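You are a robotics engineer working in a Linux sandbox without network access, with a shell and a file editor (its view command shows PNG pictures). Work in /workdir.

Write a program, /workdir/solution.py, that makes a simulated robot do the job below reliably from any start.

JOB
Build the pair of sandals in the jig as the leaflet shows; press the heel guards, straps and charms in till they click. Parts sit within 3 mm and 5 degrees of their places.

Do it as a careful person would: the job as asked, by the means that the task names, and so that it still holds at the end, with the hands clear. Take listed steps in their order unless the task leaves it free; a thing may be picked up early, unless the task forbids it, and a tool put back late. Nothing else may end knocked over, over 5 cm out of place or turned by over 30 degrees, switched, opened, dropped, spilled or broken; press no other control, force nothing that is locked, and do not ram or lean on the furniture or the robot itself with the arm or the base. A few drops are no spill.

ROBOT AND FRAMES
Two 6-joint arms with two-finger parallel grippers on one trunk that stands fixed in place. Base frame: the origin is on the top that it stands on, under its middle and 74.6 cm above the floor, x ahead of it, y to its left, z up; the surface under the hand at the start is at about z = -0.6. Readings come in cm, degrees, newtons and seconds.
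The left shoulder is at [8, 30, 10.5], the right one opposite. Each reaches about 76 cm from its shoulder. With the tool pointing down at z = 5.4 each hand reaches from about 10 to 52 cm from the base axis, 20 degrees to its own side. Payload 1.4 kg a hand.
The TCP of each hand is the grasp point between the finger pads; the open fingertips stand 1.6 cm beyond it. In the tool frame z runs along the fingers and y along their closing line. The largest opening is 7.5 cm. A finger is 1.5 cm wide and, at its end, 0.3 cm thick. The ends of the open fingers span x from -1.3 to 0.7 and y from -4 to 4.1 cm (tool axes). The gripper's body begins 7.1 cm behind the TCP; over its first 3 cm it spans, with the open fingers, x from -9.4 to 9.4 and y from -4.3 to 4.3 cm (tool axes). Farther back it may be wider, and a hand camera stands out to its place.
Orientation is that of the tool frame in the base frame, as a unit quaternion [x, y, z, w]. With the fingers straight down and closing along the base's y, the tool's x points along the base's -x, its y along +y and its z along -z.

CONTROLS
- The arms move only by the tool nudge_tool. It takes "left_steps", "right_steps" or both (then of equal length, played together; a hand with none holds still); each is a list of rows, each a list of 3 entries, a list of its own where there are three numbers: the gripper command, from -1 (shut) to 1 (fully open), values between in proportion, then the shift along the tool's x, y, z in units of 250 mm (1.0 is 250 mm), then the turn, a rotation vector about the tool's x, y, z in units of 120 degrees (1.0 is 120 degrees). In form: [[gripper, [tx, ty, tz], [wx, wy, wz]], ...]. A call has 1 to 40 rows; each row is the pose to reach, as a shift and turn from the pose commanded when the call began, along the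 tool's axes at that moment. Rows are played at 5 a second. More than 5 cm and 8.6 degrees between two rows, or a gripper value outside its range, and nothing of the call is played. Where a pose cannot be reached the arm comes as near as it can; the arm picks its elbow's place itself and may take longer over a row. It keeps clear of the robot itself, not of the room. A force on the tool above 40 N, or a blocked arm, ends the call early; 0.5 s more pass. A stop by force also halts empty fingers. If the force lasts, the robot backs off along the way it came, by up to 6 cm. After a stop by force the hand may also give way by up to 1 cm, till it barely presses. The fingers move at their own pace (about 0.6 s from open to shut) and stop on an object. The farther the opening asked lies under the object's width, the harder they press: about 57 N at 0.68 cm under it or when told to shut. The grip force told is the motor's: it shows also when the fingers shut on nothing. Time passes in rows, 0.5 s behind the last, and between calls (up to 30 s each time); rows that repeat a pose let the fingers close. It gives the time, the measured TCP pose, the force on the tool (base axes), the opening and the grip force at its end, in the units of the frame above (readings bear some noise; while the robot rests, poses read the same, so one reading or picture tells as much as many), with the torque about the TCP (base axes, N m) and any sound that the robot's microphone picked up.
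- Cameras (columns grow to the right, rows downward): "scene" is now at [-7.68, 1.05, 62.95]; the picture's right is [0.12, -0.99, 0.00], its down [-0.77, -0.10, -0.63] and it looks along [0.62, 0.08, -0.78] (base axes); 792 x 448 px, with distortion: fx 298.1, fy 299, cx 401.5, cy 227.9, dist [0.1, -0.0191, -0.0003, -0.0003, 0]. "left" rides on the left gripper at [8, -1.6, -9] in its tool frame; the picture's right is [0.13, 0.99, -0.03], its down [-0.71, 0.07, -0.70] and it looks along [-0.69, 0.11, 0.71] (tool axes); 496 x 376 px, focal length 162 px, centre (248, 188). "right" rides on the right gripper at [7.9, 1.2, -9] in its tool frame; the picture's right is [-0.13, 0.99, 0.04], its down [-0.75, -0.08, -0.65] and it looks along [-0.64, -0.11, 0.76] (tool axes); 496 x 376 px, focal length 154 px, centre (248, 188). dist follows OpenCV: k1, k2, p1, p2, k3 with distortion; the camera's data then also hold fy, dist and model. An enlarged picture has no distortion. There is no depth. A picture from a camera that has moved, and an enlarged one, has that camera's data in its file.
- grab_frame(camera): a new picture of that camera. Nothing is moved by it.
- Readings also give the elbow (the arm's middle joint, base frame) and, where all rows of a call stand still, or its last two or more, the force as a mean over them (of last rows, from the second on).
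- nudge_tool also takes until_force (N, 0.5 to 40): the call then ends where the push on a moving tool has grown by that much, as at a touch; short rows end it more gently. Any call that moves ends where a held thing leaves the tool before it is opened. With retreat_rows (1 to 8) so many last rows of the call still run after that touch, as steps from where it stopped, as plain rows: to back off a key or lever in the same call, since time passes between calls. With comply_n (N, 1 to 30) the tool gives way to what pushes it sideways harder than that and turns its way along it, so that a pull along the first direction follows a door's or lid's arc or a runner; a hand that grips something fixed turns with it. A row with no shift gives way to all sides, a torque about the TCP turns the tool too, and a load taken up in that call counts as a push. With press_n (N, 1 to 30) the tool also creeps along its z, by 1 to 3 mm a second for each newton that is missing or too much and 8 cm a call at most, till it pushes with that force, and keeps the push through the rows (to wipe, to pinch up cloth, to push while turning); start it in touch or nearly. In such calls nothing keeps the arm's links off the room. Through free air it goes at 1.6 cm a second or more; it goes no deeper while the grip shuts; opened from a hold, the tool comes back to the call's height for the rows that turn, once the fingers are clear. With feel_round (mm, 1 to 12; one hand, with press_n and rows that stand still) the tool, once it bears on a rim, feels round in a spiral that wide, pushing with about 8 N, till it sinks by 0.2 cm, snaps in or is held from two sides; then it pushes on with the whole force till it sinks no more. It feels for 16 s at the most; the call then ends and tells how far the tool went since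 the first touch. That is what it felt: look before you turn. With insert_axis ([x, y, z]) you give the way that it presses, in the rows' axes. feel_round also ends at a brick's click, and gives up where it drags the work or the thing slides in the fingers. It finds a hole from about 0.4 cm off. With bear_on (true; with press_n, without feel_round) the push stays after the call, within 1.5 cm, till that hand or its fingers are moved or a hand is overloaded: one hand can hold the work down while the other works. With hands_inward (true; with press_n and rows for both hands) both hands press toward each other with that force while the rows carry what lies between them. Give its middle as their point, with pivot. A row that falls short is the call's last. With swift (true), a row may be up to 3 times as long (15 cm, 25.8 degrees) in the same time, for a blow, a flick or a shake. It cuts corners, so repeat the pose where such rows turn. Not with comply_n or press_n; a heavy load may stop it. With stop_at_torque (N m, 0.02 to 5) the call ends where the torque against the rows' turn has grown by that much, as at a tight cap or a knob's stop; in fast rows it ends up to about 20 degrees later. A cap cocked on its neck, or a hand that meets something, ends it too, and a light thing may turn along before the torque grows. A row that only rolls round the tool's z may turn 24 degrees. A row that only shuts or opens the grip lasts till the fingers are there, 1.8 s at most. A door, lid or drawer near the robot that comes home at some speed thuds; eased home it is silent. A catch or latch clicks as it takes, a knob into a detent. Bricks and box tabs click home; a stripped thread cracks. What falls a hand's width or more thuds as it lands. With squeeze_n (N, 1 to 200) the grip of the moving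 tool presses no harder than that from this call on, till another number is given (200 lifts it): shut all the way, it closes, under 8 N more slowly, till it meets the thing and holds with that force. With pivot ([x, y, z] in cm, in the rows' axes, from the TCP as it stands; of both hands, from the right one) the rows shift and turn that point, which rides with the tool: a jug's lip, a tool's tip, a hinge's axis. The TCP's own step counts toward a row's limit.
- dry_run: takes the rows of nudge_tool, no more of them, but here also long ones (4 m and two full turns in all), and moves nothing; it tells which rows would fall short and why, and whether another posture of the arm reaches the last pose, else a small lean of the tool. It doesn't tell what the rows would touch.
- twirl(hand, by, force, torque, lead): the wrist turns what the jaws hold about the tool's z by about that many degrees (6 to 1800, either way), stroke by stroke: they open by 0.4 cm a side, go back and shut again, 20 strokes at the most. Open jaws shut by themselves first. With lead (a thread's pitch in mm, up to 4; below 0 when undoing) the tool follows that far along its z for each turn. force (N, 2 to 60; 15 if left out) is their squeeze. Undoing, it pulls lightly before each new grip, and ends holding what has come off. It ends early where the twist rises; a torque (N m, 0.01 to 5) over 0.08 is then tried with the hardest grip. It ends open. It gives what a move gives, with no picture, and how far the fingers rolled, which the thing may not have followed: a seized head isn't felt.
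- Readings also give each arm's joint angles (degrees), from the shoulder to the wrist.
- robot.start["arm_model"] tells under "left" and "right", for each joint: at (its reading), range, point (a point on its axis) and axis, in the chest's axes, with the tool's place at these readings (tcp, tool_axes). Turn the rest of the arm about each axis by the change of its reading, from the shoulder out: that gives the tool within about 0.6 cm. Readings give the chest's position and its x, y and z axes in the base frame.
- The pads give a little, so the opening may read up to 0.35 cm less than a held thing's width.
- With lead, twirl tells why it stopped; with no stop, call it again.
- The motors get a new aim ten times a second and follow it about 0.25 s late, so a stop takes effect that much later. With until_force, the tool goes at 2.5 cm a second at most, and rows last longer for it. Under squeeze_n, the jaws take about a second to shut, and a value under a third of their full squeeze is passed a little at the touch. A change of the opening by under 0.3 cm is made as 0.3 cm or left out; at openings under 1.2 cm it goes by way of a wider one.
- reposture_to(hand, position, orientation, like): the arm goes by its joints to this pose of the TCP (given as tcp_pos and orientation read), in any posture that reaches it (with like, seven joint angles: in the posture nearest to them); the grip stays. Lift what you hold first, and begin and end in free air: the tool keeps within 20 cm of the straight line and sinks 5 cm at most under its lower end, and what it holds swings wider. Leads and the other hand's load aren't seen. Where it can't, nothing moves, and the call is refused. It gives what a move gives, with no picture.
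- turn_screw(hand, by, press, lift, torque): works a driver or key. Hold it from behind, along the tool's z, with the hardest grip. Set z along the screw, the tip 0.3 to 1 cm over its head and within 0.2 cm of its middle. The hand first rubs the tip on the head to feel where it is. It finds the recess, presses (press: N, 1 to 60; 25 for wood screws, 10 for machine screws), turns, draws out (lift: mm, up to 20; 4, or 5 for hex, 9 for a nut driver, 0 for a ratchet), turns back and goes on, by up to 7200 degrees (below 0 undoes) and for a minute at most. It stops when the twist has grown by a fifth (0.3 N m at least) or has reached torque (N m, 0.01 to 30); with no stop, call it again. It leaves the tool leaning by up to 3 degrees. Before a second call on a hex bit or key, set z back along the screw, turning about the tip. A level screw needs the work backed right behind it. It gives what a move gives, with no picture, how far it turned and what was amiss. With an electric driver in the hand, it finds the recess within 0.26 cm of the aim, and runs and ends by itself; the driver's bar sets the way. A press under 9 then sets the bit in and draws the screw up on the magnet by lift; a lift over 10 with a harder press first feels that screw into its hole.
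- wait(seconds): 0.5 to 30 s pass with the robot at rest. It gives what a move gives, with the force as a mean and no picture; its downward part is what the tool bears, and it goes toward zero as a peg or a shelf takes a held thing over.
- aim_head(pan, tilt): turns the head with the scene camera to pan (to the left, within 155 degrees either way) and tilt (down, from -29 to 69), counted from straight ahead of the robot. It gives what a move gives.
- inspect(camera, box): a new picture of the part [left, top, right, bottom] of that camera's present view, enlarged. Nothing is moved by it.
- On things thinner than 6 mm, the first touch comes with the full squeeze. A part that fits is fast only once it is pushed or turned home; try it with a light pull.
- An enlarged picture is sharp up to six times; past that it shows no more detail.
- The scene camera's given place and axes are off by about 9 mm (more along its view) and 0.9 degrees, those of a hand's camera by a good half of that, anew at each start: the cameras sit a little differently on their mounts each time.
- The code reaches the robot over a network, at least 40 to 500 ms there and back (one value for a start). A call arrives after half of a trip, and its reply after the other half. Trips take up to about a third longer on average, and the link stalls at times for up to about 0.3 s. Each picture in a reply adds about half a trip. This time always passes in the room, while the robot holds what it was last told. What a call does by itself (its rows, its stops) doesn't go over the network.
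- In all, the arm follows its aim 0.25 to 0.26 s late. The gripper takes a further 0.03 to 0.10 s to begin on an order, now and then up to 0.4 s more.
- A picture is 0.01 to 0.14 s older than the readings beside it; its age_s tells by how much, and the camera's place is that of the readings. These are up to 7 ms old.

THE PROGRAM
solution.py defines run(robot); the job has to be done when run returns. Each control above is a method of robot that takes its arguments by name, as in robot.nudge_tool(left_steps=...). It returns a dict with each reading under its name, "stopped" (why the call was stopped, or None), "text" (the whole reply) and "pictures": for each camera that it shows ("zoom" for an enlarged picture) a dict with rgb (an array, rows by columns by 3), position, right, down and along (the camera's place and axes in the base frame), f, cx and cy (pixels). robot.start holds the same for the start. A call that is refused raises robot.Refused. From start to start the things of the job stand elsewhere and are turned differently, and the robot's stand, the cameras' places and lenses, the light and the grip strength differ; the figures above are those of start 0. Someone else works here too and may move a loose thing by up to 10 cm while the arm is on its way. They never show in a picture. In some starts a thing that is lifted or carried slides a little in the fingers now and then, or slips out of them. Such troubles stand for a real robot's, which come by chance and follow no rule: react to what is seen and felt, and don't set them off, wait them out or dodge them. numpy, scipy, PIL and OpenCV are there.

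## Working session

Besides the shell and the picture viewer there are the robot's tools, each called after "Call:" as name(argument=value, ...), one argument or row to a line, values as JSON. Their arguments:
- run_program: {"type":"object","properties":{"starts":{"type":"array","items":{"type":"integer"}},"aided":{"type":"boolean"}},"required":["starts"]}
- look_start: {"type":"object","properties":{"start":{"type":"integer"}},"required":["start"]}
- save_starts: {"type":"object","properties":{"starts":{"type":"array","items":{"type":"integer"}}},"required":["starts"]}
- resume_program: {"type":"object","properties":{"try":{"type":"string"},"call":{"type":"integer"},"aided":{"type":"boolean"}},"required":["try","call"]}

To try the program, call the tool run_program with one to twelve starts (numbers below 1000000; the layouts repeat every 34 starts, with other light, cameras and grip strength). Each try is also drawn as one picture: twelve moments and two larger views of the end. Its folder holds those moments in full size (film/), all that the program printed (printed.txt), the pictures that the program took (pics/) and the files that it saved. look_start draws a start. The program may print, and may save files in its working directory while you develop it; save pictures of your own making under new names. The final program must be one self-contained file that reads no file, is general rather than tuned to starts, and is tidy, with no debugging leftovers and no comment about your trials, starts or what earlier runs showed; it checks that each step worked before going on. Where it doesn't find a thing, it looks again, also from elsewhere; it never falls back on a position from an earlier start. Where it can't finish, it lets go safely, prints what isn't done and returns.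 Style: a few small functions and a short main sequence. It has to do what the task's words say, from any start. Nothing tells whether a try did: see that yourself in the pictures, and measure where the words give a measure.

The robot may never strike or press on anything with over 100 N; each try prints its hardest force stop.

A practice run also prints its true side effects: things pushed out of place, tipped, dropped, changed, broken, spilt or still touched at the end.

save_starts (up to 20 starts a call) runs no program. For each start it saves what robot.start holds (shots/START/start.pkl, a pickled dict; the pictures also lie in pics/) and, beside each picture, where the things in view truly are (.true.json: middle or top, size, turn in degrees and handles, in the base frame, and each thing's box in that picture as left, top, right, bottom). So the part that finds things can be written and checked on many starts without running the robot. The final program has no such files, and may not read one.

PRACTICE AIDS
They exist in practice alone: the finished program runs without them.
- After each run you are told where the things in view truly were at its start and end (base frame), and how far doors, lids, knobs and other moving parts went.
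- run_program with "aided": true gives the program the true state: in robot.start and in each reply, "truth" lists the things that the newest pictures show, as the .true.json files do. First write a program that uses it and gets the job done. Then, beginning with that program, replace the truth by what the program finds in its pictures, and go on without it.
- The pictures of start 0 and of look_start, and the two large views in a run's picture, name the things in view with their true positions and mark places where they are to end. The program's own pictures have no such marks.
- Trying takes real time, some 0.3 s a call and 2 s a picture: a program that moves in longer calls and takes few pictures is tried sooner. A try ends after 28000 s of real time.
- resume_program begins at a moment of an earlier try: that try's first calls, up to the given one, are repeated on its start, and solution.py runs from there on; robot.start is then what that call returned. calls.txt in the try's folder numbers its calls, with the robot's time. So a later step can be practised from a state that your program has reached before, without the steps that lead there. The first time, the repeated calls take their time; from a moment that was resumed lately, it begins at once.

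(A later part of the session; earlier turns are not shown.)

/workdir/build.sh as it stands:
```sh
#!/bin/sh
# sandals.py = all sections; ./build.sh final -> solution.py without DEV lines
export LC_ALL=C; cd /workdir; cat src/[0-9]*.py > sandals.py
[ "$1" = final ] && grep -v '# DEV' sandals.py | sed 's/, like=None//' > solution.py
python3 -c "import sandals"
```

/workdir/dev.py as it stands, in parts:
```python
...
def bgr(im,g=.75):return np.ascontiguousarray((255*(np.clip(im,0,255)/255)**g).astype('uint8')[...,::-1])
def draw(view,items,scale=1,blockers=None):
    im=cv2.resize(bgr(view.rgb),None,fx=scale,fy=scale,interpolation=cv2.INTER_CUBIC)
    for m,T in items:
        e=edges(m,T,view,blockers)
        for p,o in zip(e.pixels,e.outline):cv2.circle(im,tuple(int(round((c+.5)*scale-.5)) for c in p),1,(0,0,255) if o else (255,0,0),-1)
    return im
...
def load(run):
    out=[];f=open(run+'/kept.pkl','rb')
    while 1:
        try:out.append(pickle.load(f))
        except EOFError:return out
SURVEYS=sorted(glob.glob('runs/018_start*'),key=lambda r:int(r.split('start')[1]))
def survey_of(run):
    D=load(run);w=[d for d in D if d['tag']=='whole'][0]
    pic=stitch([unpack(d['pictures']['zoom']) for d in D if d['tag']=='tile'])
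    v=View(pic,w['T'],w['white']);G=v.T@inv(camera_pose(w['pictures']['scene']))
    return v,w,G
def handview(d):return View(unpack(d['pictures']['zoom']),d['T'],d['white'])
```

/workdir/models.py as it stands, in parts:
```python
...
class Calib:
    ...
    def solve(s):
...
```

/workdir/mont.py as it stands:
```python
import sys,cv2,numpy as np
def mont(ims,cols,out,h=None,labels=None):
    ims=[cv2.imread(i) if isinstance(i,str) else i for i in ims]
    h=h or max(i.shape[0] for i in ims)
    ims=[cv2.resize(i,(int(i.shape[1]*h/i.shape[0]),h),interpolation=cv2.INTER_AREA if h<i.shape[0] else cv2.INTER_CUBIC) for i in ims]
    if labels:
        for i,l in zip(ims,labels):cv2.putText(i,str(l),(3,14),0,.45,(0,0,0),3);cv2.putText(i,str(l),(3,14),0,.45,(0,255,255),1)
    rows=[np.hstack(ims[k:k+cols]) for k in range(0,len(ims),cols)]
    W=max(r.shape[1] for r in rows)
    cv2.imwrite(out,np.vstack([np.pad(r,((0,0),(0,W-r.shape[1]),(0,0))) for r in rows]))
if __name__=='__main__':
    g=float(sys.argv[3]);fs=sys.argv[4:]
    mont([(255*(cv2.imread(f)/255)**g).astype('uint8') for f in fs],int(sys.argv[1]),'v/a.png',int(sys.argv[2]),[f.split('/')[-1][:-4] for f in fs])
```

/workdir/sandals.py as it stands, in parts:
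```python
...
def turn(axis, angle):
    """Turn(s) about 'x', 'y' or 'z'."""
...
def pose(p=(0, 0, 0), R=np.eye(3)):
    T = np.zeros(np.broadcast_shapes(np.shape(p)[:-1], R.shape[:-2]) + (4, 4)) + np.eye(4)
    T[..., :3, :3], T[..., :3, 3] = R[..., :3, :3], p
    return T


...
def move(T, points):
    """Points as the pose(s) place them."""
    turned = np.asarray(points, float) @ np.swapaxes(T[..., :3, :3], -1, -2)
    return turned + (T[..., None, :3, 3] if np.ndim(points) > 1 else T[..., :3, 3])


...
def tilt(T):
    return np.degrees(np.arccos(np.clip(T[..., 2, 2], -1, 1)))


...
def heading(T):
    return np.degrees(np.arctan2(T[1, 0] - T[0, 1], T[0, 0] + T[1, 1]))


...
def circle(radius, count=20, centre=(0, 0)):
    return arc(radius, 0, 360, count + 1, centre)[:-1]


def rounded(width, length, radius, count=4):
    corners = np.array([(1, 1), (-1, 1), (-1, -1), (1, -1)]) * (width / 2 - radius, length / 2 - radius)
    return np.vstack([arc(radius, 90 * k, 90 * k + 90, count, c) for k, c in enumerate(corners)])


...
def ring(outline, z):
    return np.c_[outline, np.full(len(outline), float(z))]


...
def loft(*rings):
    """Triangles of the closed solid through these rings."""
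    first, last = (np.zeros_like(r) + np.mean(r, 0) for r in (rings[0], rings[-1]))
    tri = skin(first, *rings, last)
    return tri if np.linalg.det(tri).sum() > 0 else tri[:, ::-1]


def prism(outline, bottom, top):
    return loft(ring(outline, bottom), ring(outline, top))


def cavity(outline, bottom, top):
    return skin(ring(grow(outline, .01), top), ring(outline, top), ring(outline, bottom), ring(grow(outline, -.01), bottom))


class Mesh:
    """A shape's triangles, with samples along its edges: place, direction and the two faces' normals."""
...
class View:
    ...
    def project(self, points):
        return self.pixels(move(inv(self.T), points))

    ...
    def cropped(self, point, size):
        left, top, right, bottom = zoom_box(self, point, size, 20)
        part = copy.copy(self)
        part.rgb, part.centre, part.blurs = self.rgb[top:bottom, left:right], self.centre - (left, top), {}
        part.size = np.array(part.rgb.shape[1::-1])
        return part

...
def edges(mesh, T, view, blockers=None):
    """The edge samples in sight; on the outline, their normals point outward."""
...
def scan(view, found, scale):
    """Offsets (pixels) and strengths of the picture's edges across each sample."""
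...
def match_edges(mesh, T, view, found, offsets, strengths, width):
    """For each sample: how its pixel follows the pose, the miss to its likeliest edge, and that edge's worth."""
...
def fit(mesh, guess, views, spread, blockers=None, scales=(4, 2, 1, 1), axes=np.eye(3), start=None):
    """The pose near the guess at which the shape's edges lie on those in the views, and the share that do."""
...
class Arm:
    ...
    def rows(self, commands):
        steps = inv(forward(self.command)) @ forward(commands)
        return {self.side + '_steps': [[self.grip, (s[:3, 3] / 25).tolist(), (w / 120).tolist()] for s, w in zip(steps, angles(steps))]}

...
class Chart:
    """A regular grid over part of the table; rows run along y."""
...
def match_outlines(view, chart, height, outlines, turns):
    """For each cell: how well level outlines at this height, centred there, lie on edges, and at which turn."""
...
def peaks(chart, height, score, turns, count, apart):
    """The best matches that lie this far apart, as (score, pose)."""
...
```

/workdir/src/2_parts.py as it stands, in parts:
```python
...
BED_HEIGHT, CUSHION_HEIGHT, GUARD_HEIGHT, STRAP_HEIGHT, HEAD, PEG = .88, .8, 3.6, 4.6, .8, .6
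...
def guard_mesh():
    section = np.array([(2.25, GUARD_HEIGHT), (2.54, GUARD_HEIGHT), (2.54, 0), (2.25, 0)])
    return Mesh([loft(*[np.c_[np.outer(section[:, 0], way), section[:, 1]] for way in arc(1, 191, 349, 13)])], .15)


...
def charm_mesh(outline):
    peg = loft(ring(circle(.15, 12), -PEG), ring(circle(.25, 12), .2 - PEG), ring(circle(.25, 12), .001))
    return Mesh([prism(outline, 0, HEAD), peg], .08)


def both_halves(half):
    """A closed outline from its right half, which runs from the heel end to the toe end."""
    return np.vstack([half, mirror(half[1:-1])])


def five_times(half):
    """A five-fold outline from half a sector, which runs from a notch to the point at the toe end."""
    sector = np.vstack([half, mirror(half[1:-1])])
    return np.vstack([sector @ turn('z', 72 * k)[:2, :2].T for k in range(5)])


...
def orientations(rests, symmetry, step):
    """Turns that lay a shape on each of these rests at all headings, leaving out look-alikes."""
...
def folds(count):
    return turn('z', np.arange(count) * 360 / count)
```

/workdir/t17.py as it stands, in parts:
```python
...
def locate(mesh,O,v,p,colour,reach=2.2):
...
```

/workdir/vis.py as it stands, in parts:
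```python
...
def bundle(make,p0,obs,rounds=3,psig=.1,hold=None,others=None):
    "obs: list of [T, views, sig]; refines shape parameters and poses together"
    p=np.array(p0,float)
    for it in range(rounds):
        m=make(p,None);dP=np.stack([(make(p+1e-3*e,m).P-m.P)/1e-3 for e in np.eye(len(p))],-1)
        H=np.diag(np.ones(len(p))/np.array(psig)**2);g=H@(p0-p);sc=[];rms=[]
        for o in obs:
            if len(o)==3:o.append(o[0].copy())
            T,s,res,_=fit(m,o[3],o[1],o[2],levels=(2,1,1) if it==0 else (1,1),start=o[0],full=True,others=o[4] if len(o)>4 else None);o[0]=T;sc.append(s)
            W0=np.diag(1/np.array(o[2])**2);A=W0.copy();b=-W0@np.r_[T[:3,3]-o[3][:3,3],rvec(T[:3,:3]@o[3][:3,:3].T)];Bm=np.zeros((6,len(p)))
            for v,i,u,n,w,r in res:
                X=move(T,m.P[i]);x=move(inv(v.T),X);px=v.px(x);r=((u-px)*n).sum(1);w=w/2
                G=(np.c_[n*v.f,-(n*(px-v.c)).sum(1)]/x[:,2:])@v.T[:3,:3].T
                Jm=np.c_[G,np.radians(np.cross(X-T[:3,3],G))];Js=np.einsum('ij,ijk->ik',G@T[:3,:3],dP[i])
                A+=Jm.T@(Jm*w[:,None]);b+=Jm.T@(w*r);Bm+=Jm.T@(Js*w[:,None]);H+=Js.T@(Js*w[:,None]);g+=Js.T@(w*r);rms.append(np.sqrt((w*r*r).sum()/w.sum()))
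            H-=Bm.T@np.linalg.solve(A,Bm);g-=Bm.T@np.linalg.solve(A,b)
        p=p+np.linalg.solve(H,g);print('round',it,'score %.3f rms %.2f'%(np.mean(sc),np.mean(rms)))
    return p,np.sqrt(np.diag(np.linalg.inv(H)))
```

View /workdir/v/a.png

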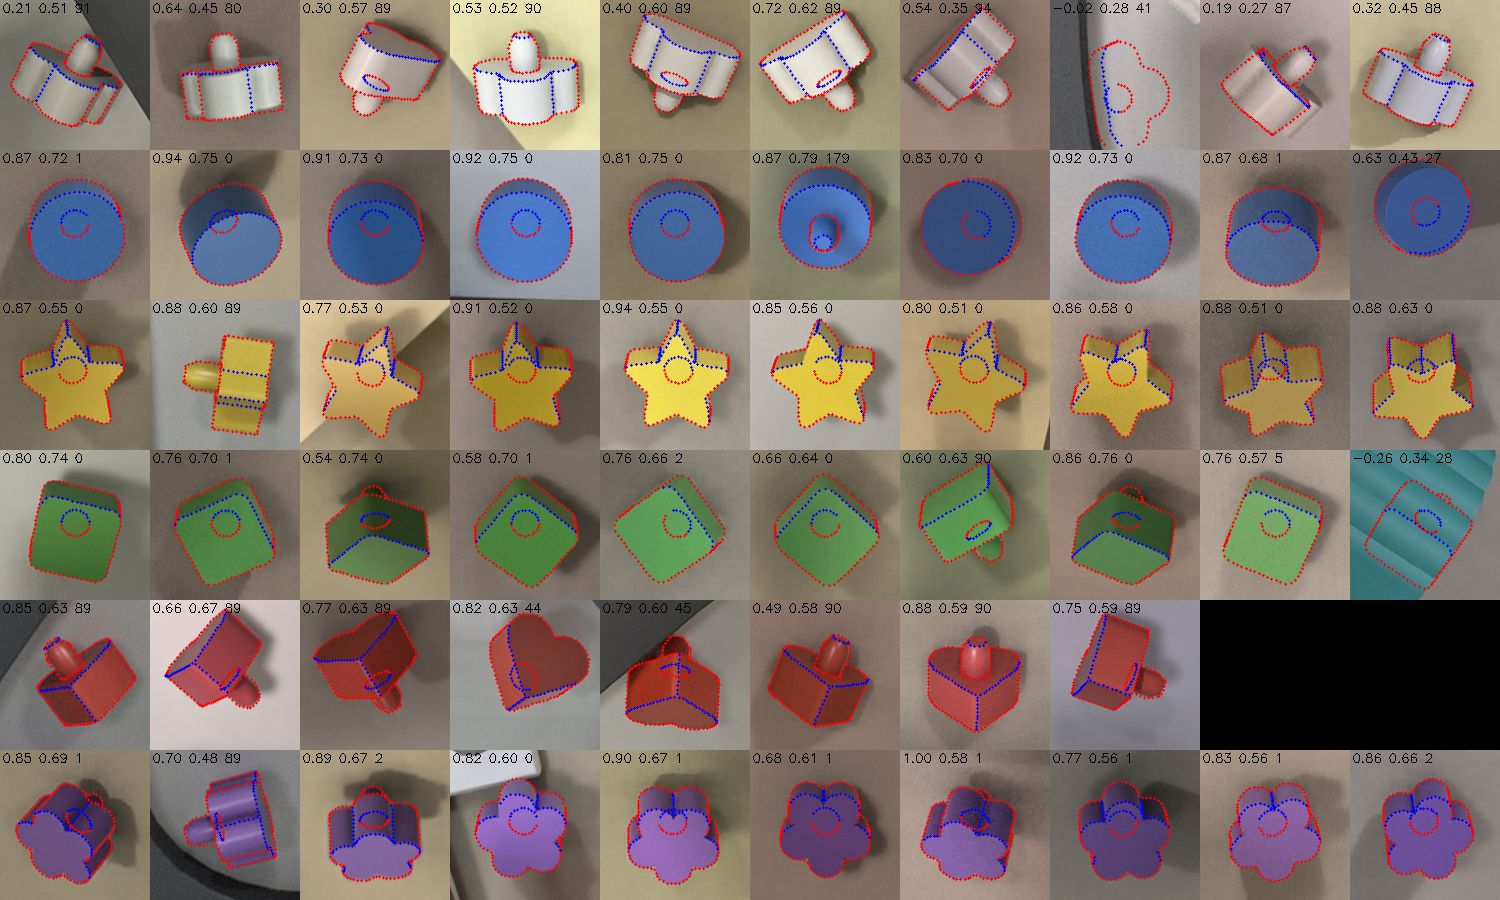

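```bash
cd /workdir && python3 - <<'E'
p='src/2_parts.py';s=open(p).read()
s=s.replace("return Mesh([prism(outline, 0, HEAD), peg], .08)","return Mesh([prism(outline, 0, HEAD), peg], .08, lambda p: abs(p[:, 2] - .001) > 1e-4)")
open(p,'w').write(s)
E
./build.sh; cat > bundle.py <<'E'
from dev import *
def bundle(make,x,items,sx,iters=8,levels=(0,.37,.88),sz=.1):
    """items: [view,T]; returns x"""
    x=np.array(x,float);x0=x.copy();base=make(x,None);n=len(x)
    for it in range(iters):
        m=make(x,base);dP=np.stack([(make(x+1e-4*e,base).points-m.points)/1e-4 for e in np.eye(n)],-1)
        A=np.diag(np.ones(n)/np.array(sx)**2);b=A@(x0-x);sc=[];zs=[]
        scale=2 if it<2 else 1.3;width=scale*(1.5 if it<4 else 1.)
        for item in items:
            v,T=item;T,s=fit(m,T,[v],(.3,.3,.3,5,5,8),scales=(2,1.3));item[1]=T;sc.append(s)
            f=edges(m,T,v);r=match_edges(m,T,v,f,*scan(v,f,scale),width);J,(miss,worth,w)=r[:,:6],r[:,6:].T
            Js=np.einsum('ia,ab,ibk->ik',J[:,:3],T[:3,:3],dP[f.index]);W=w*worth/(worth+.15)/(4*width**2)
            F=np.c_[J,Js];H=F.T*W@F;g=F.T*W@miss;H[:6,:6]+=np.diag([1,1,1,.01,.01,.01])
            low=move(T,m.hull)[:,2].min();z=min(levels,key=lambda l:abs(l-low));zs.append(low-z)
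            if abs(low-z)<.3:
                k=move(T,m.points)[:,2].argmin();j=np.r_[0,0,1,0,0,0,T[2,:3]@dP[k]];H+=np.outer(j,j)/sz**2;g+=j*(z-low)/sz**2
            K=np.linalg.solve(H[:6,:6],np.c_[H[:6,6:],g[:6]]);A+=H[6:,6:]-H[6:,:6]@K[:,:-1];b+=g[6:]-H[6:,:6]@K[:,-1]
        x+=np.linalg.solve(A,b)
    print('score %.3f'%np.mean(sc),'z',np.array(zs));return x
E
cat > t18.py <<'E'
from bundle import *
C=pickle.load(open('closeups.pkl','rb'));R=pickle.load(open('charmposes.pkl','rb'))
def cm(outline,x,like):
    head,peg,r,r0,ch=x[-5:]
    pg=loft(ring(circle(r0,12),-peg),ring(circle(r,12),ch-peg),ring(circle(r,12),.001))
    return Mesh([prism(outline,0,head),pg],.08,lambda p:abs(p[:,2]-.001)>1e-4,like)
def mirrored(x):
    h=np.r_[0,x[:-1],0,x[-1]].reshape(-1,2);return both_halves(h)
def fiv(x):
    a=np.radians(54);return five_times(np.r_[x[0]*np.cos(a),x[0]*np.sin(a),x[1:-1],0,x[-1]].reshape(-1,2))
S={'cloud':(mirrored,[-.45,.6,-.45,.79,-.37,.9,-.15,.82,.09,.62,.19,.45,.19,.38,.44,.21,.6,.65]),
'heart':(mirrored,[-.72,.08,-.68,.7,0,.8,.27,.72,.53,.5,.69,.24,.67,.5]),
'star':(fiv,[.5,.07,.86,.9]),'flower':(fiv,[.55,.3,.6,.17,.74,.78]),
'diamond':(lambda x:rounded(x[0],x[0],x[1],3)@turn('z',45)[:2,:2],[1.35,.2]),'ball':(lambda x:circle(x[0],24),[.8])}
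ims=[];out={}
for n,(f,x0) in S.items():
    items=[[handview(d),T] for d,(T,s) in zip(C[n],R[n]) if s>(.42 if n=='cloud' else .5)]
    make=lambda x,like:cm(f(x[:-5]),x,like)
    x=bundle(make,x0+[.8,.6,.25,.15,.2],items,[.04]*len(x0)+[.02,.02,.02,.03,.04]);print(n,x.round(3).tolist(),np.ptp(f(x[:-5]),axis=0));m=make(x,None);out[n]=f(x[:-5])
    for v,T in items[::max(1,len(items)//5)][:5]:
        c=v.cropped(move(T,m.middle),2.4);ims.append(cv2.resize(draw(c,[(m,T)],220/c.size[0]),(220,220)))
mont(ims[:20],5,'v/a.png');pickle.dump(out,open('outlines.pkl','wb'))
E
python3 t18.py
```

```text
score 0.730 z [-0.03 -0.01  0.14  0.1   0.05  0.05  0.01  0.    0.05  0.05  0.04  0.04  0.01  0.09]
cloud [-0.481, 0.603, -0.48, 0.803, -0.384, 0.88, -0.155, 0.895, -0.035, 0.675, 0.199, 0.504, 0.228, 0.429, 0.444, 0.216, 0.608, 0.652, 0.8, 0.597, 0.24, 0.136, 0.171] [1.79 1.13]
score 0.824 z [ 0.03  0.02 -0.16 -0.16  0.12 -0.01  0.09  0.04  0.01  0.01 -0.01 -0.01  0.01  0.01 -0.04 -0.04]
heart [-0.763, 0.086, -0.682, 0.733, 0.022, 0.805, 0.255, 0.733, 0.518, 0.512, 0.692, 0.224, 0.696, 0.526, 0.797, 0.591, 0.231, 0.135, 0.178] [1.61 1.46]
score 0.825 z [ 0.08  0.14  0.14  0.08  0.08 -0.15 -0.15  0.14  0.14  0.01  0.02 -0.12 -0.15 -0.01 -0.04 -0.05 -0.02 -0.09]
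star [0.517, 0.075, 0.829, 0.864, 0.794, 0.598, 0.233, 0.147, 0.192] [1.64 1.58]
score 0.815 z [ 0.1   0.08  0.14 -0.05 -0.12  0.11  0.12 -0.14  0.03  0.04 -0.06 -0.23 -0.23 -0.04 -0.04  0.11  0.12 -0.02 -0.01]
flower [0.542, 0.286, 0.623, 0.164, 0.751, 0.799, 0.786, 0.591, 0.239, 0.135, 0.2] [1.53 1.5 ]
score 0.797 z [ 0.04  0.05  0.15  0.16 -0.17 -0.17  0.17  0.17  0.02 -0.03 -0.   -0.03 -0.09 -0.12 -0.22 -0.21  0.05 -0.01]
diamond [1.337, 0.189, 0.773, 0.589, 0.237, 0.134, 0.205] [1.73 1.73]
score 0.899 z [ 0.11  0.1  -0.06 -0.19  0.13  0.13  0.   -0.12  0.03  0.03  0.03  0.01 -0.02 -0.16 -0.   -0.02 -0.16 -0.35]
ball [0.775, 0.784, 0.6, 0.253, 0.139, 0.164] [1.55 1.55]
```

```bash
cd /workdir && sed -i 's/x0+\[.8,.6,.25,.15,.2\],items,\[.04\]\*len(x0)+\[.02,.02,.02,.03,.04\])/x0+[.8,.6,.24,.138,.19],items,[.04]*len(x0)+[1e-4]*5,sz=.3)/' t18.py && python3 t18.py | grep -v score; cat > t19.py <<'E'
from dev import *
C=pickle.load(open('closeups.pkl','rb'))
ims=[]
for n,k,sz in(('guard',10,7.5),('round',5,5.5),('square',5,5.5)):
    for d in C[n][1::4][:k]:
        v=handview(d);ims.append(cv2.resize(bgr(v.rgb/v.white*190),(300,300),interpolation=cv2.INTER_AREA))
mont(ims,5,'v/b.png')
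E
python3 t19.py
```

```text
cloud [-0.48, 0.606, -0.476, 0.79, -0.386, 0.874, -0.16, 0.886, -0.02, 0.659, 0.198, 0.475, 0.22, 0.424, 0.443, 0.216, 0.601, 0.643, 0.8, 0.6, 0.24, 0.138, 0.19] [1.77 1.12]
heart [-0.764, 0.085, -0.682, 0.733, 0.021, 0.809, 0.253, 0.736, 0.518, 0.514, 0.692, 0.223, 0.695, 0.525, 0.8, 0.6, 0.24, 0.138, 0.19] [1.62 1.46]
star [0.519, 0.076, 0.832, 0.867, 0.8, 0.6, 0.24, 0.138, 0.19] [1.65 1.58]
flower [0.54, 0.287, 0.62, 0.166, 0.749, 0.799, 0.8, 0.6, 0.24, 0.138, 0.19] [1.53 1.5 ]
diamond [1.342, 0.18, 0.8, 0.6, 0.24, 0.138, 0.19] [1.75 1.75]
ball [0.774, 0.8, 0.6, 0.24, 0.138, 0.19] [1.55 1.55]
```

View /workdir/v/b.png

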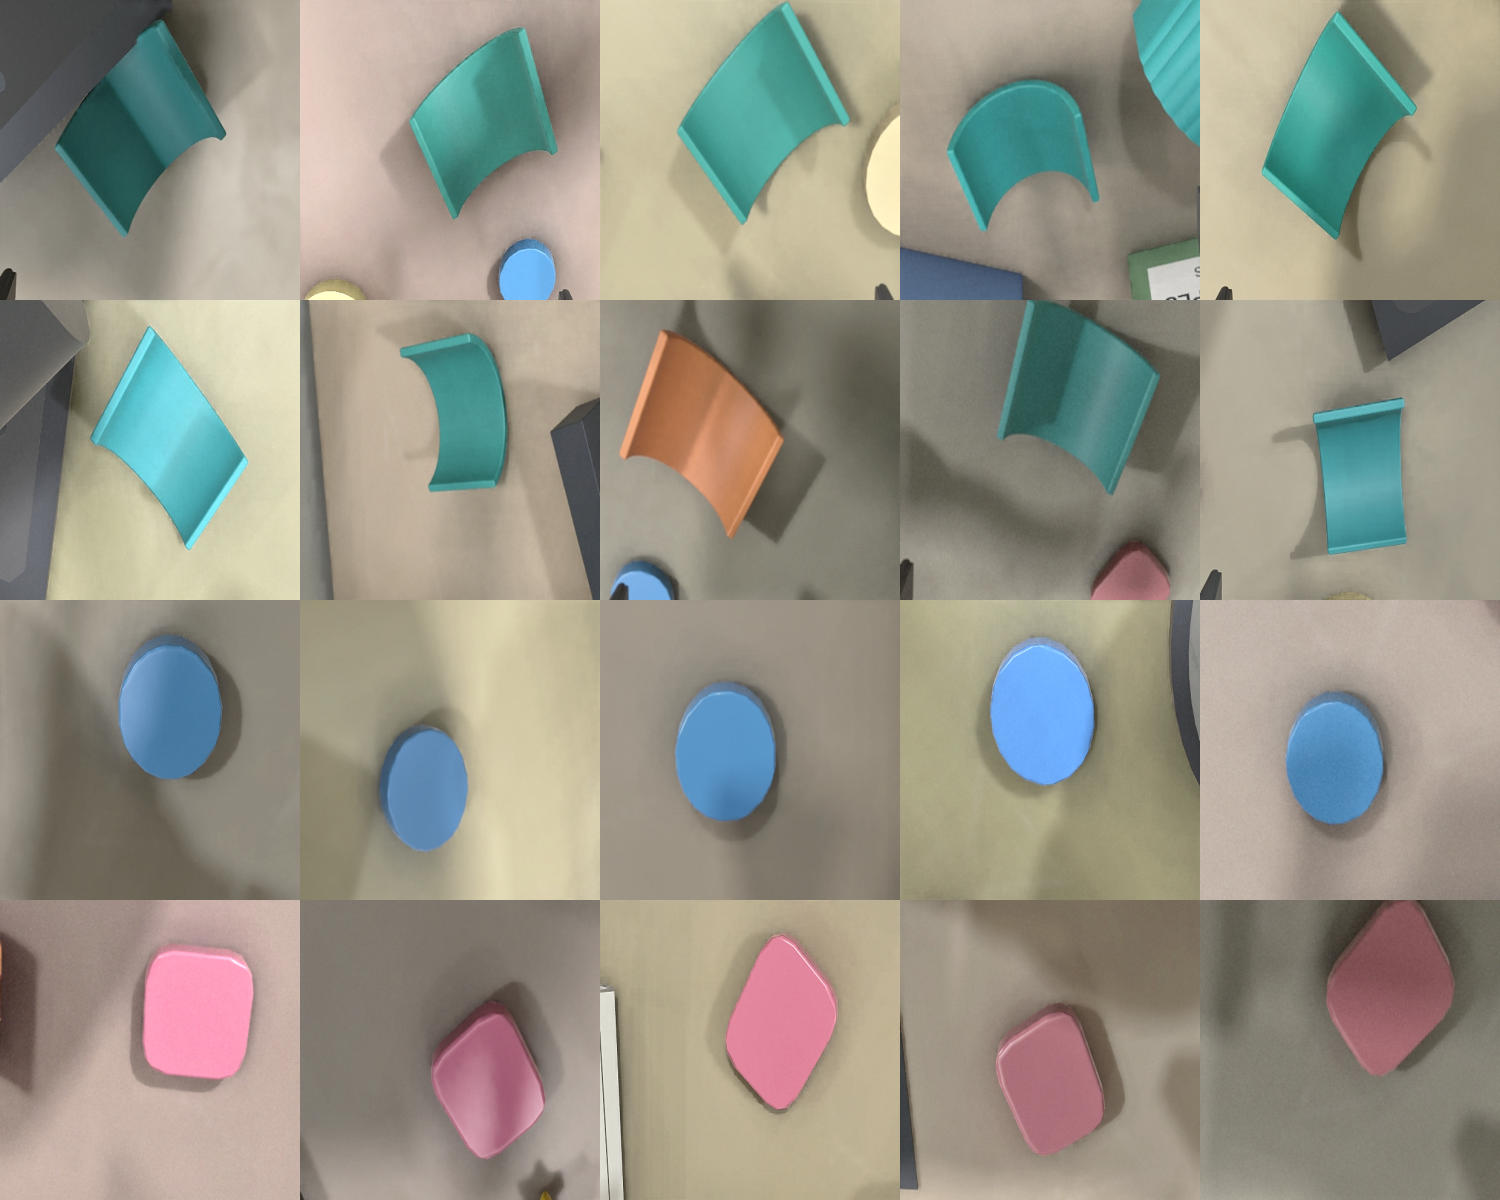

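```bash
cd /workdir && cat > t20.py <<'E'
from bundle import *
from t17 import locate
C=pickle.load(open('closeups.pkl','rb'))
m=guard_mesh();O=orientations([np.array([0,-1.,0])],folds(1),12);rows=[];items=[]
W={r.split('start')[1]:[d for d in load(r) if d['tag']=='whole'][0] for r in SURVEYS}
for d in C['guard']:
    v=handview(d);s2,s,sc,T=locate(m,O,v,d['note'][1],d['note'][0].split()[0])
    w=W[d['run']];t=[t for t in w['truth'] if t['name']==d['note'][0]][0];yaw=t['yaw']+heading(w['stand'])
    a=(np.degrees(np.arctan2(T[1,0],T[0,0]))-yaw+180)%360-180
    if abs(a)>90:T=T@pose((0,0,3.6))@turn('y',180)
    print('%.2f %.2f %d %.1f'%(s2,s,a,tilt(T)),end=' | ')
    if s<.55:continue
    items.append([v,T])
    z,r=np.meshgrid(np.arange(-.3,3.9,.012),np.arange(2.05,2.75,.012));im=[]
    for ang in(191,349):
        P=np.stack([r*np.cos(np.radians(ang)),r*np.sin(np.radians(ang)),z],-1);im.append(cv2.remap(v.rgb,v.project(move(T,P.reshape(-1,3))).reshape(*z.shape,2).astype('f'),None,cv2.INTER_CUBIC))
    rows.append(bgr(np.hstack(im)/v.white*200))
mont(rows[::2][:16],2,'v/a.png');pickle.dump([(i[1]) for i in items],open('guardposes.pkl','wb'))
def make(x,like):
    ri,ro,h,a,c1,c2=x
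    section=np.array([(ri,h),(ro,h),(ro,c1),(ro-c2,0),(ri+c2,0),(ri,c1)])
    return Mesh([loft(*[np.c_[np.outer(section[:,0],way),section[:,1]] for way in arc(1,180+a,360-a,13)])],.15,None,like)
print(bundle(make,[2.25,2.54,3.6,11,.2,.03],items,[.05,.05,1e-3,2,.1,.05],sz=.3).round(3).tolist())
E
python3 t20.py
```

```text
0.88 0.81 1 90.7 | 1.06 0.51 1 90.0 | 1.09 0.63 1 89.9 | 1.09 0.62 1 89.8 | 1.11 0.68 0 90.3 | 1.13 0.68 0 90.1 | 1.17 0.66 1 90.0 | 1.16 0.67 -178 90.1 | 1.16 0.72 1 89.4 | 1.16 0.72 -178 89.6 | 1.01 0.74 1 90.2 | 1.00 0.72 -178 90.2 | 1.06 0.77 179 89.2 | 1.06 0.77 0 89.1 | 1.18 0.73 -179 89.8 | 1.18 0.73 -179 89.9 | 1.22 0.74 -179 90.5 | 1.21 0.74 -179 90.5 | 0.98 0.87 0 89.9 | 0.97 0.87 0 90.0 | 1.15 0.86 0 89.9 | 1.14 0.87 179 89.9 | 0.97 0.84 179 90.4 | 0.97 0.84 179 90.4 | 1.03 0.68 179 89.3 | 1.11 0.70 179 89.5 | 1.14 0.69 -179 90.5 | 1.14 0.69 -179 90.4 | 1.13 0.62 0 89.5 | 1.14 0.62 0 89.5 | 1.16 0.69 -179 89.7 | 1.06 0.54 -179 89.6 | 1.09 0.61 0 88.8 | 1.07 0.64 0 88.9 | 1.07 0.68 179 89.4 | 1.09 0.72 0 90.6 | 0.64 0.50 0 89.8 | 0.69 0.56 0 88.8 | score 0.774 z [-0.35 -0.22 -0.23 -0.26 -0.27 -0.26 -0.26 -0.29 -0.29 -0.21 -0.21 -0.3  -0.3  -0.28 -0.27 -0.27 -0.26 -0.18 -0.16 -0.16 -0.16 -0.32 -0.32 -0.53 -0.58 -0.17 -0.19 -0.3
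 -0.3  -0.18 -0.32 -0.28 -0.23 -0.24  0.11]
[2.253, 2.528, 3.6, 10.788, -0.004, 0.05]
```

View /workdir/v/a.png

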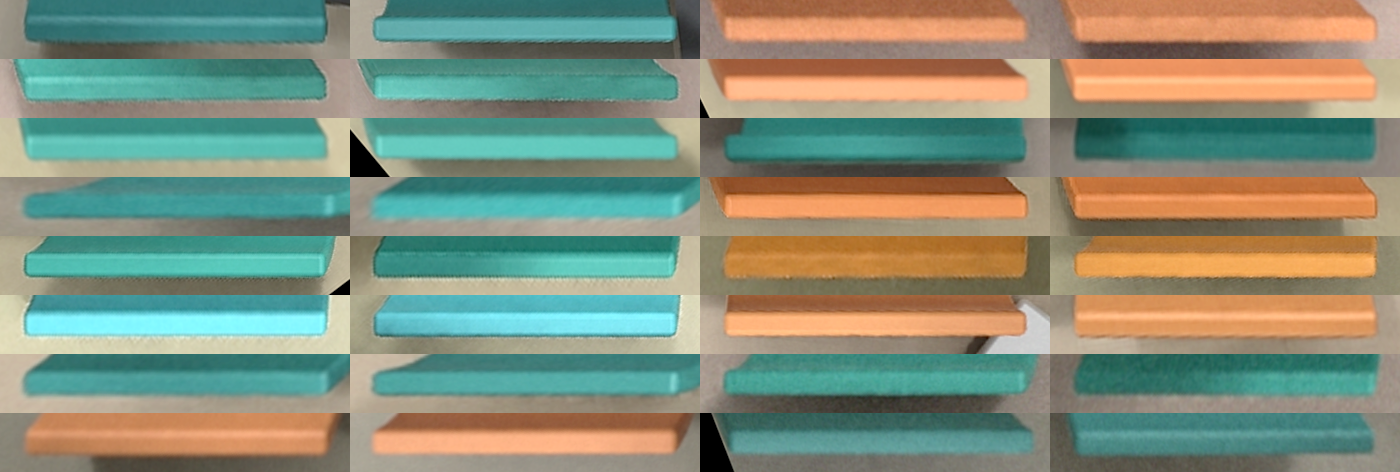

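```bash
cd /workdir && cat > t21.py <<'E'
from bundle import *
from t17 import locate
C=pickle.load(open('closeups.pkl','rb'))
def run(name,make,x0,sx,O,col,reach=2.2,least=.5,**k):
    m=make(np.array(x0,float),None);items=[]
    for d in C[name]:
        v=handview(d);s2,s,sc,T=locate(m,O,v,d['note'][1],col or d['note'][0].split()[0],reach)
        if s>least:items.append([v,T])
    x=bundle(make,x0,items,sx,**k);print(name,len(items),x.round(3).tolist());return make(x,None),items
def g(x,like):
    ri,ro,h,a=x;section=np.array([(ri,h),(ro,h),(ro,0),(ri,0)])
    return Mesh([loft(*[np.c_[np.outer(section[:,0],way),section[:,1]] for way in arc(1,180+a,360-a,13)])],.15,None,like)
ims=[]
def add(m,items):
    for v,T in items[::len(items)//4][:4]:
        c=v.cropped(move(T,m.middle),m.size*1.1);ims.append(cv2.resize(draw(c,[(m,T)],300/c.size[0]),(300,300)))
add(*run('guard',g,[2.25,2.53,3.6,11],[.1,.1,.1,2],orientations([np.array([0,-1.,0])],folds(1),12),None,levels=(0,),sz=.05))
up=[np.array([0,0,-1.])]
add(*run('round',lambda x,l:Mesh([prism(circle(x[0],24),0,x[1])],.12,None,l),[1.5,.8],[.1,.1],orientations(up,folds(36),12),'blue',sz=.05))
add(*run('square',lambda x,l:Mesh([prism(rounded(*x[:3]),0,x[3])],.12,None,l),[3.4,3,.8,.8],[.1]*4,orientations(up,folds(2),10),'pink',sz=.05))
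def rk(x,l):
    L,W,H,p,r=x
    return Mesh([prism(rounded(L,W,.03,2),0,H)]+[cavity(circle(r,12,(p*(k-2.5),0)),H-.5,H) for k in range(6)],.2,None,l)
x0=[21.5,2.4,1.5,3.6,.3];m=rk(x0,None);items=[]
for r in SURVEYS:
    hs=[d for d in C['rack'] if d['run']==r.split('start')[1]]
    if not hs:continue
    v,w,G=survey_of(r);ch=Chart((-25,5),(25,35),.2)
    sc,T=peaks(ch,0,*match_outlines(v,ch,1.5,[RACK],np.arange(-40,41,2)),1,1)[0];T,s=fit(m,T,[v.cropped(T[:3,3],30)],(1,1,.05,.2,.2,5));print('%.2f %.2f'%(sc,s),gap(np.eye(4),T))
    for d in hs:
        h=handview(d);T2,s=fit(m,T,[h],(.5,.5,.3,1,1,2),scales=(5,3,2,1))
        if s>.4:items.append([h,T2])
x=bundle(rk,x0,items,[.3,.2,.5,.1,.1],levels=(0,),sz=.05);print(len(items),x.round(3));add(rk(x,None),items)
mont(ims,4,'v/a.png')
E
python3 t21.py
```

```text
score 0.773 z [-0.07 -0.06  0.03  0.03  0.   -0.01 -0.02 -0.02 -0.02 -0.02  0.06  0.06 -0.08 -0.08 -0.05 -0.05 -0.    0.    0.08  0.09  0.14  0.14 -0.03 -0.03 -0.33 -0.25  0.12  0.1
 -0.05 -0.06  0.03  0.1  -0.04  0.01  0.07  0.06  1.47  0.05]
guard 38 [2.209, 2.479, 3.532, 10.112]
score 0.815 z [-0.06 -0.06  0.14  0.14 -0.04 -0.48 -0.48 -0.13 -0.12  0.01  0.06  0.05 -0.05 -0.05  0.05  0.06  0.03  0.03  0.  ]
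round 19 [1.48, 0.703]
score 0.777 z [-0.    0.   -0.08 -0.15  0.08  0.1   0.14  0.15 -0.17 -0.16 -0.53 -0.08  0.01  0.01  0.05  0.04]
square 16 [3.371, 2.969, 0.778, 0.675]
0.53 0.33 [-1.5  17.22  0.02  0.12 -0.01 26.84]
0.50 0.33 [ 0.08  8.93  0.    0.02  0.01 -0.03]
0.68 0.36 [-1.26 11.19 -0.03 -0.39  0.04  0.1 ]
0.64 0.35 [  1.75  18.9    0.04   0.25   0.06 -29.51]
0.58 0.36 [-1.02 14.24  0.01  0.14 -0.02 -7.71]
0.55 0.37 [ 2.97 18.33  0.01  0.09  0.04 26.11]
0.64 0.33 [-0.15 12.01  0.    0.05 -0.01 -4.67]
0.78 0.57 [ 0.05 14.11 -0.01  0.13 -0.03 -0.02]
0.50 0.15 [ 0.16 15.92 -0.    0.16  0.06 26.  ]
0.59 0.34 [ 2.09 14.3   0.06  0.17  0.1   3.57]
0.70 0.26 [-1.09 13.11  0.06  0.62 -0.03 -5.59]
score 0.797 z [ 0.16  0.14 -0.61 -0.01 -0.04 -0.05 -0.04 -0.04 -0.05  0.25  0.27  0.04  0.08  0.02  0.07  0.7  -0.09 -0.1  -0.1   0.05  0.04  0.12  0.03]
23 [21.61  2.74  1.28  3.54  0.25]
```

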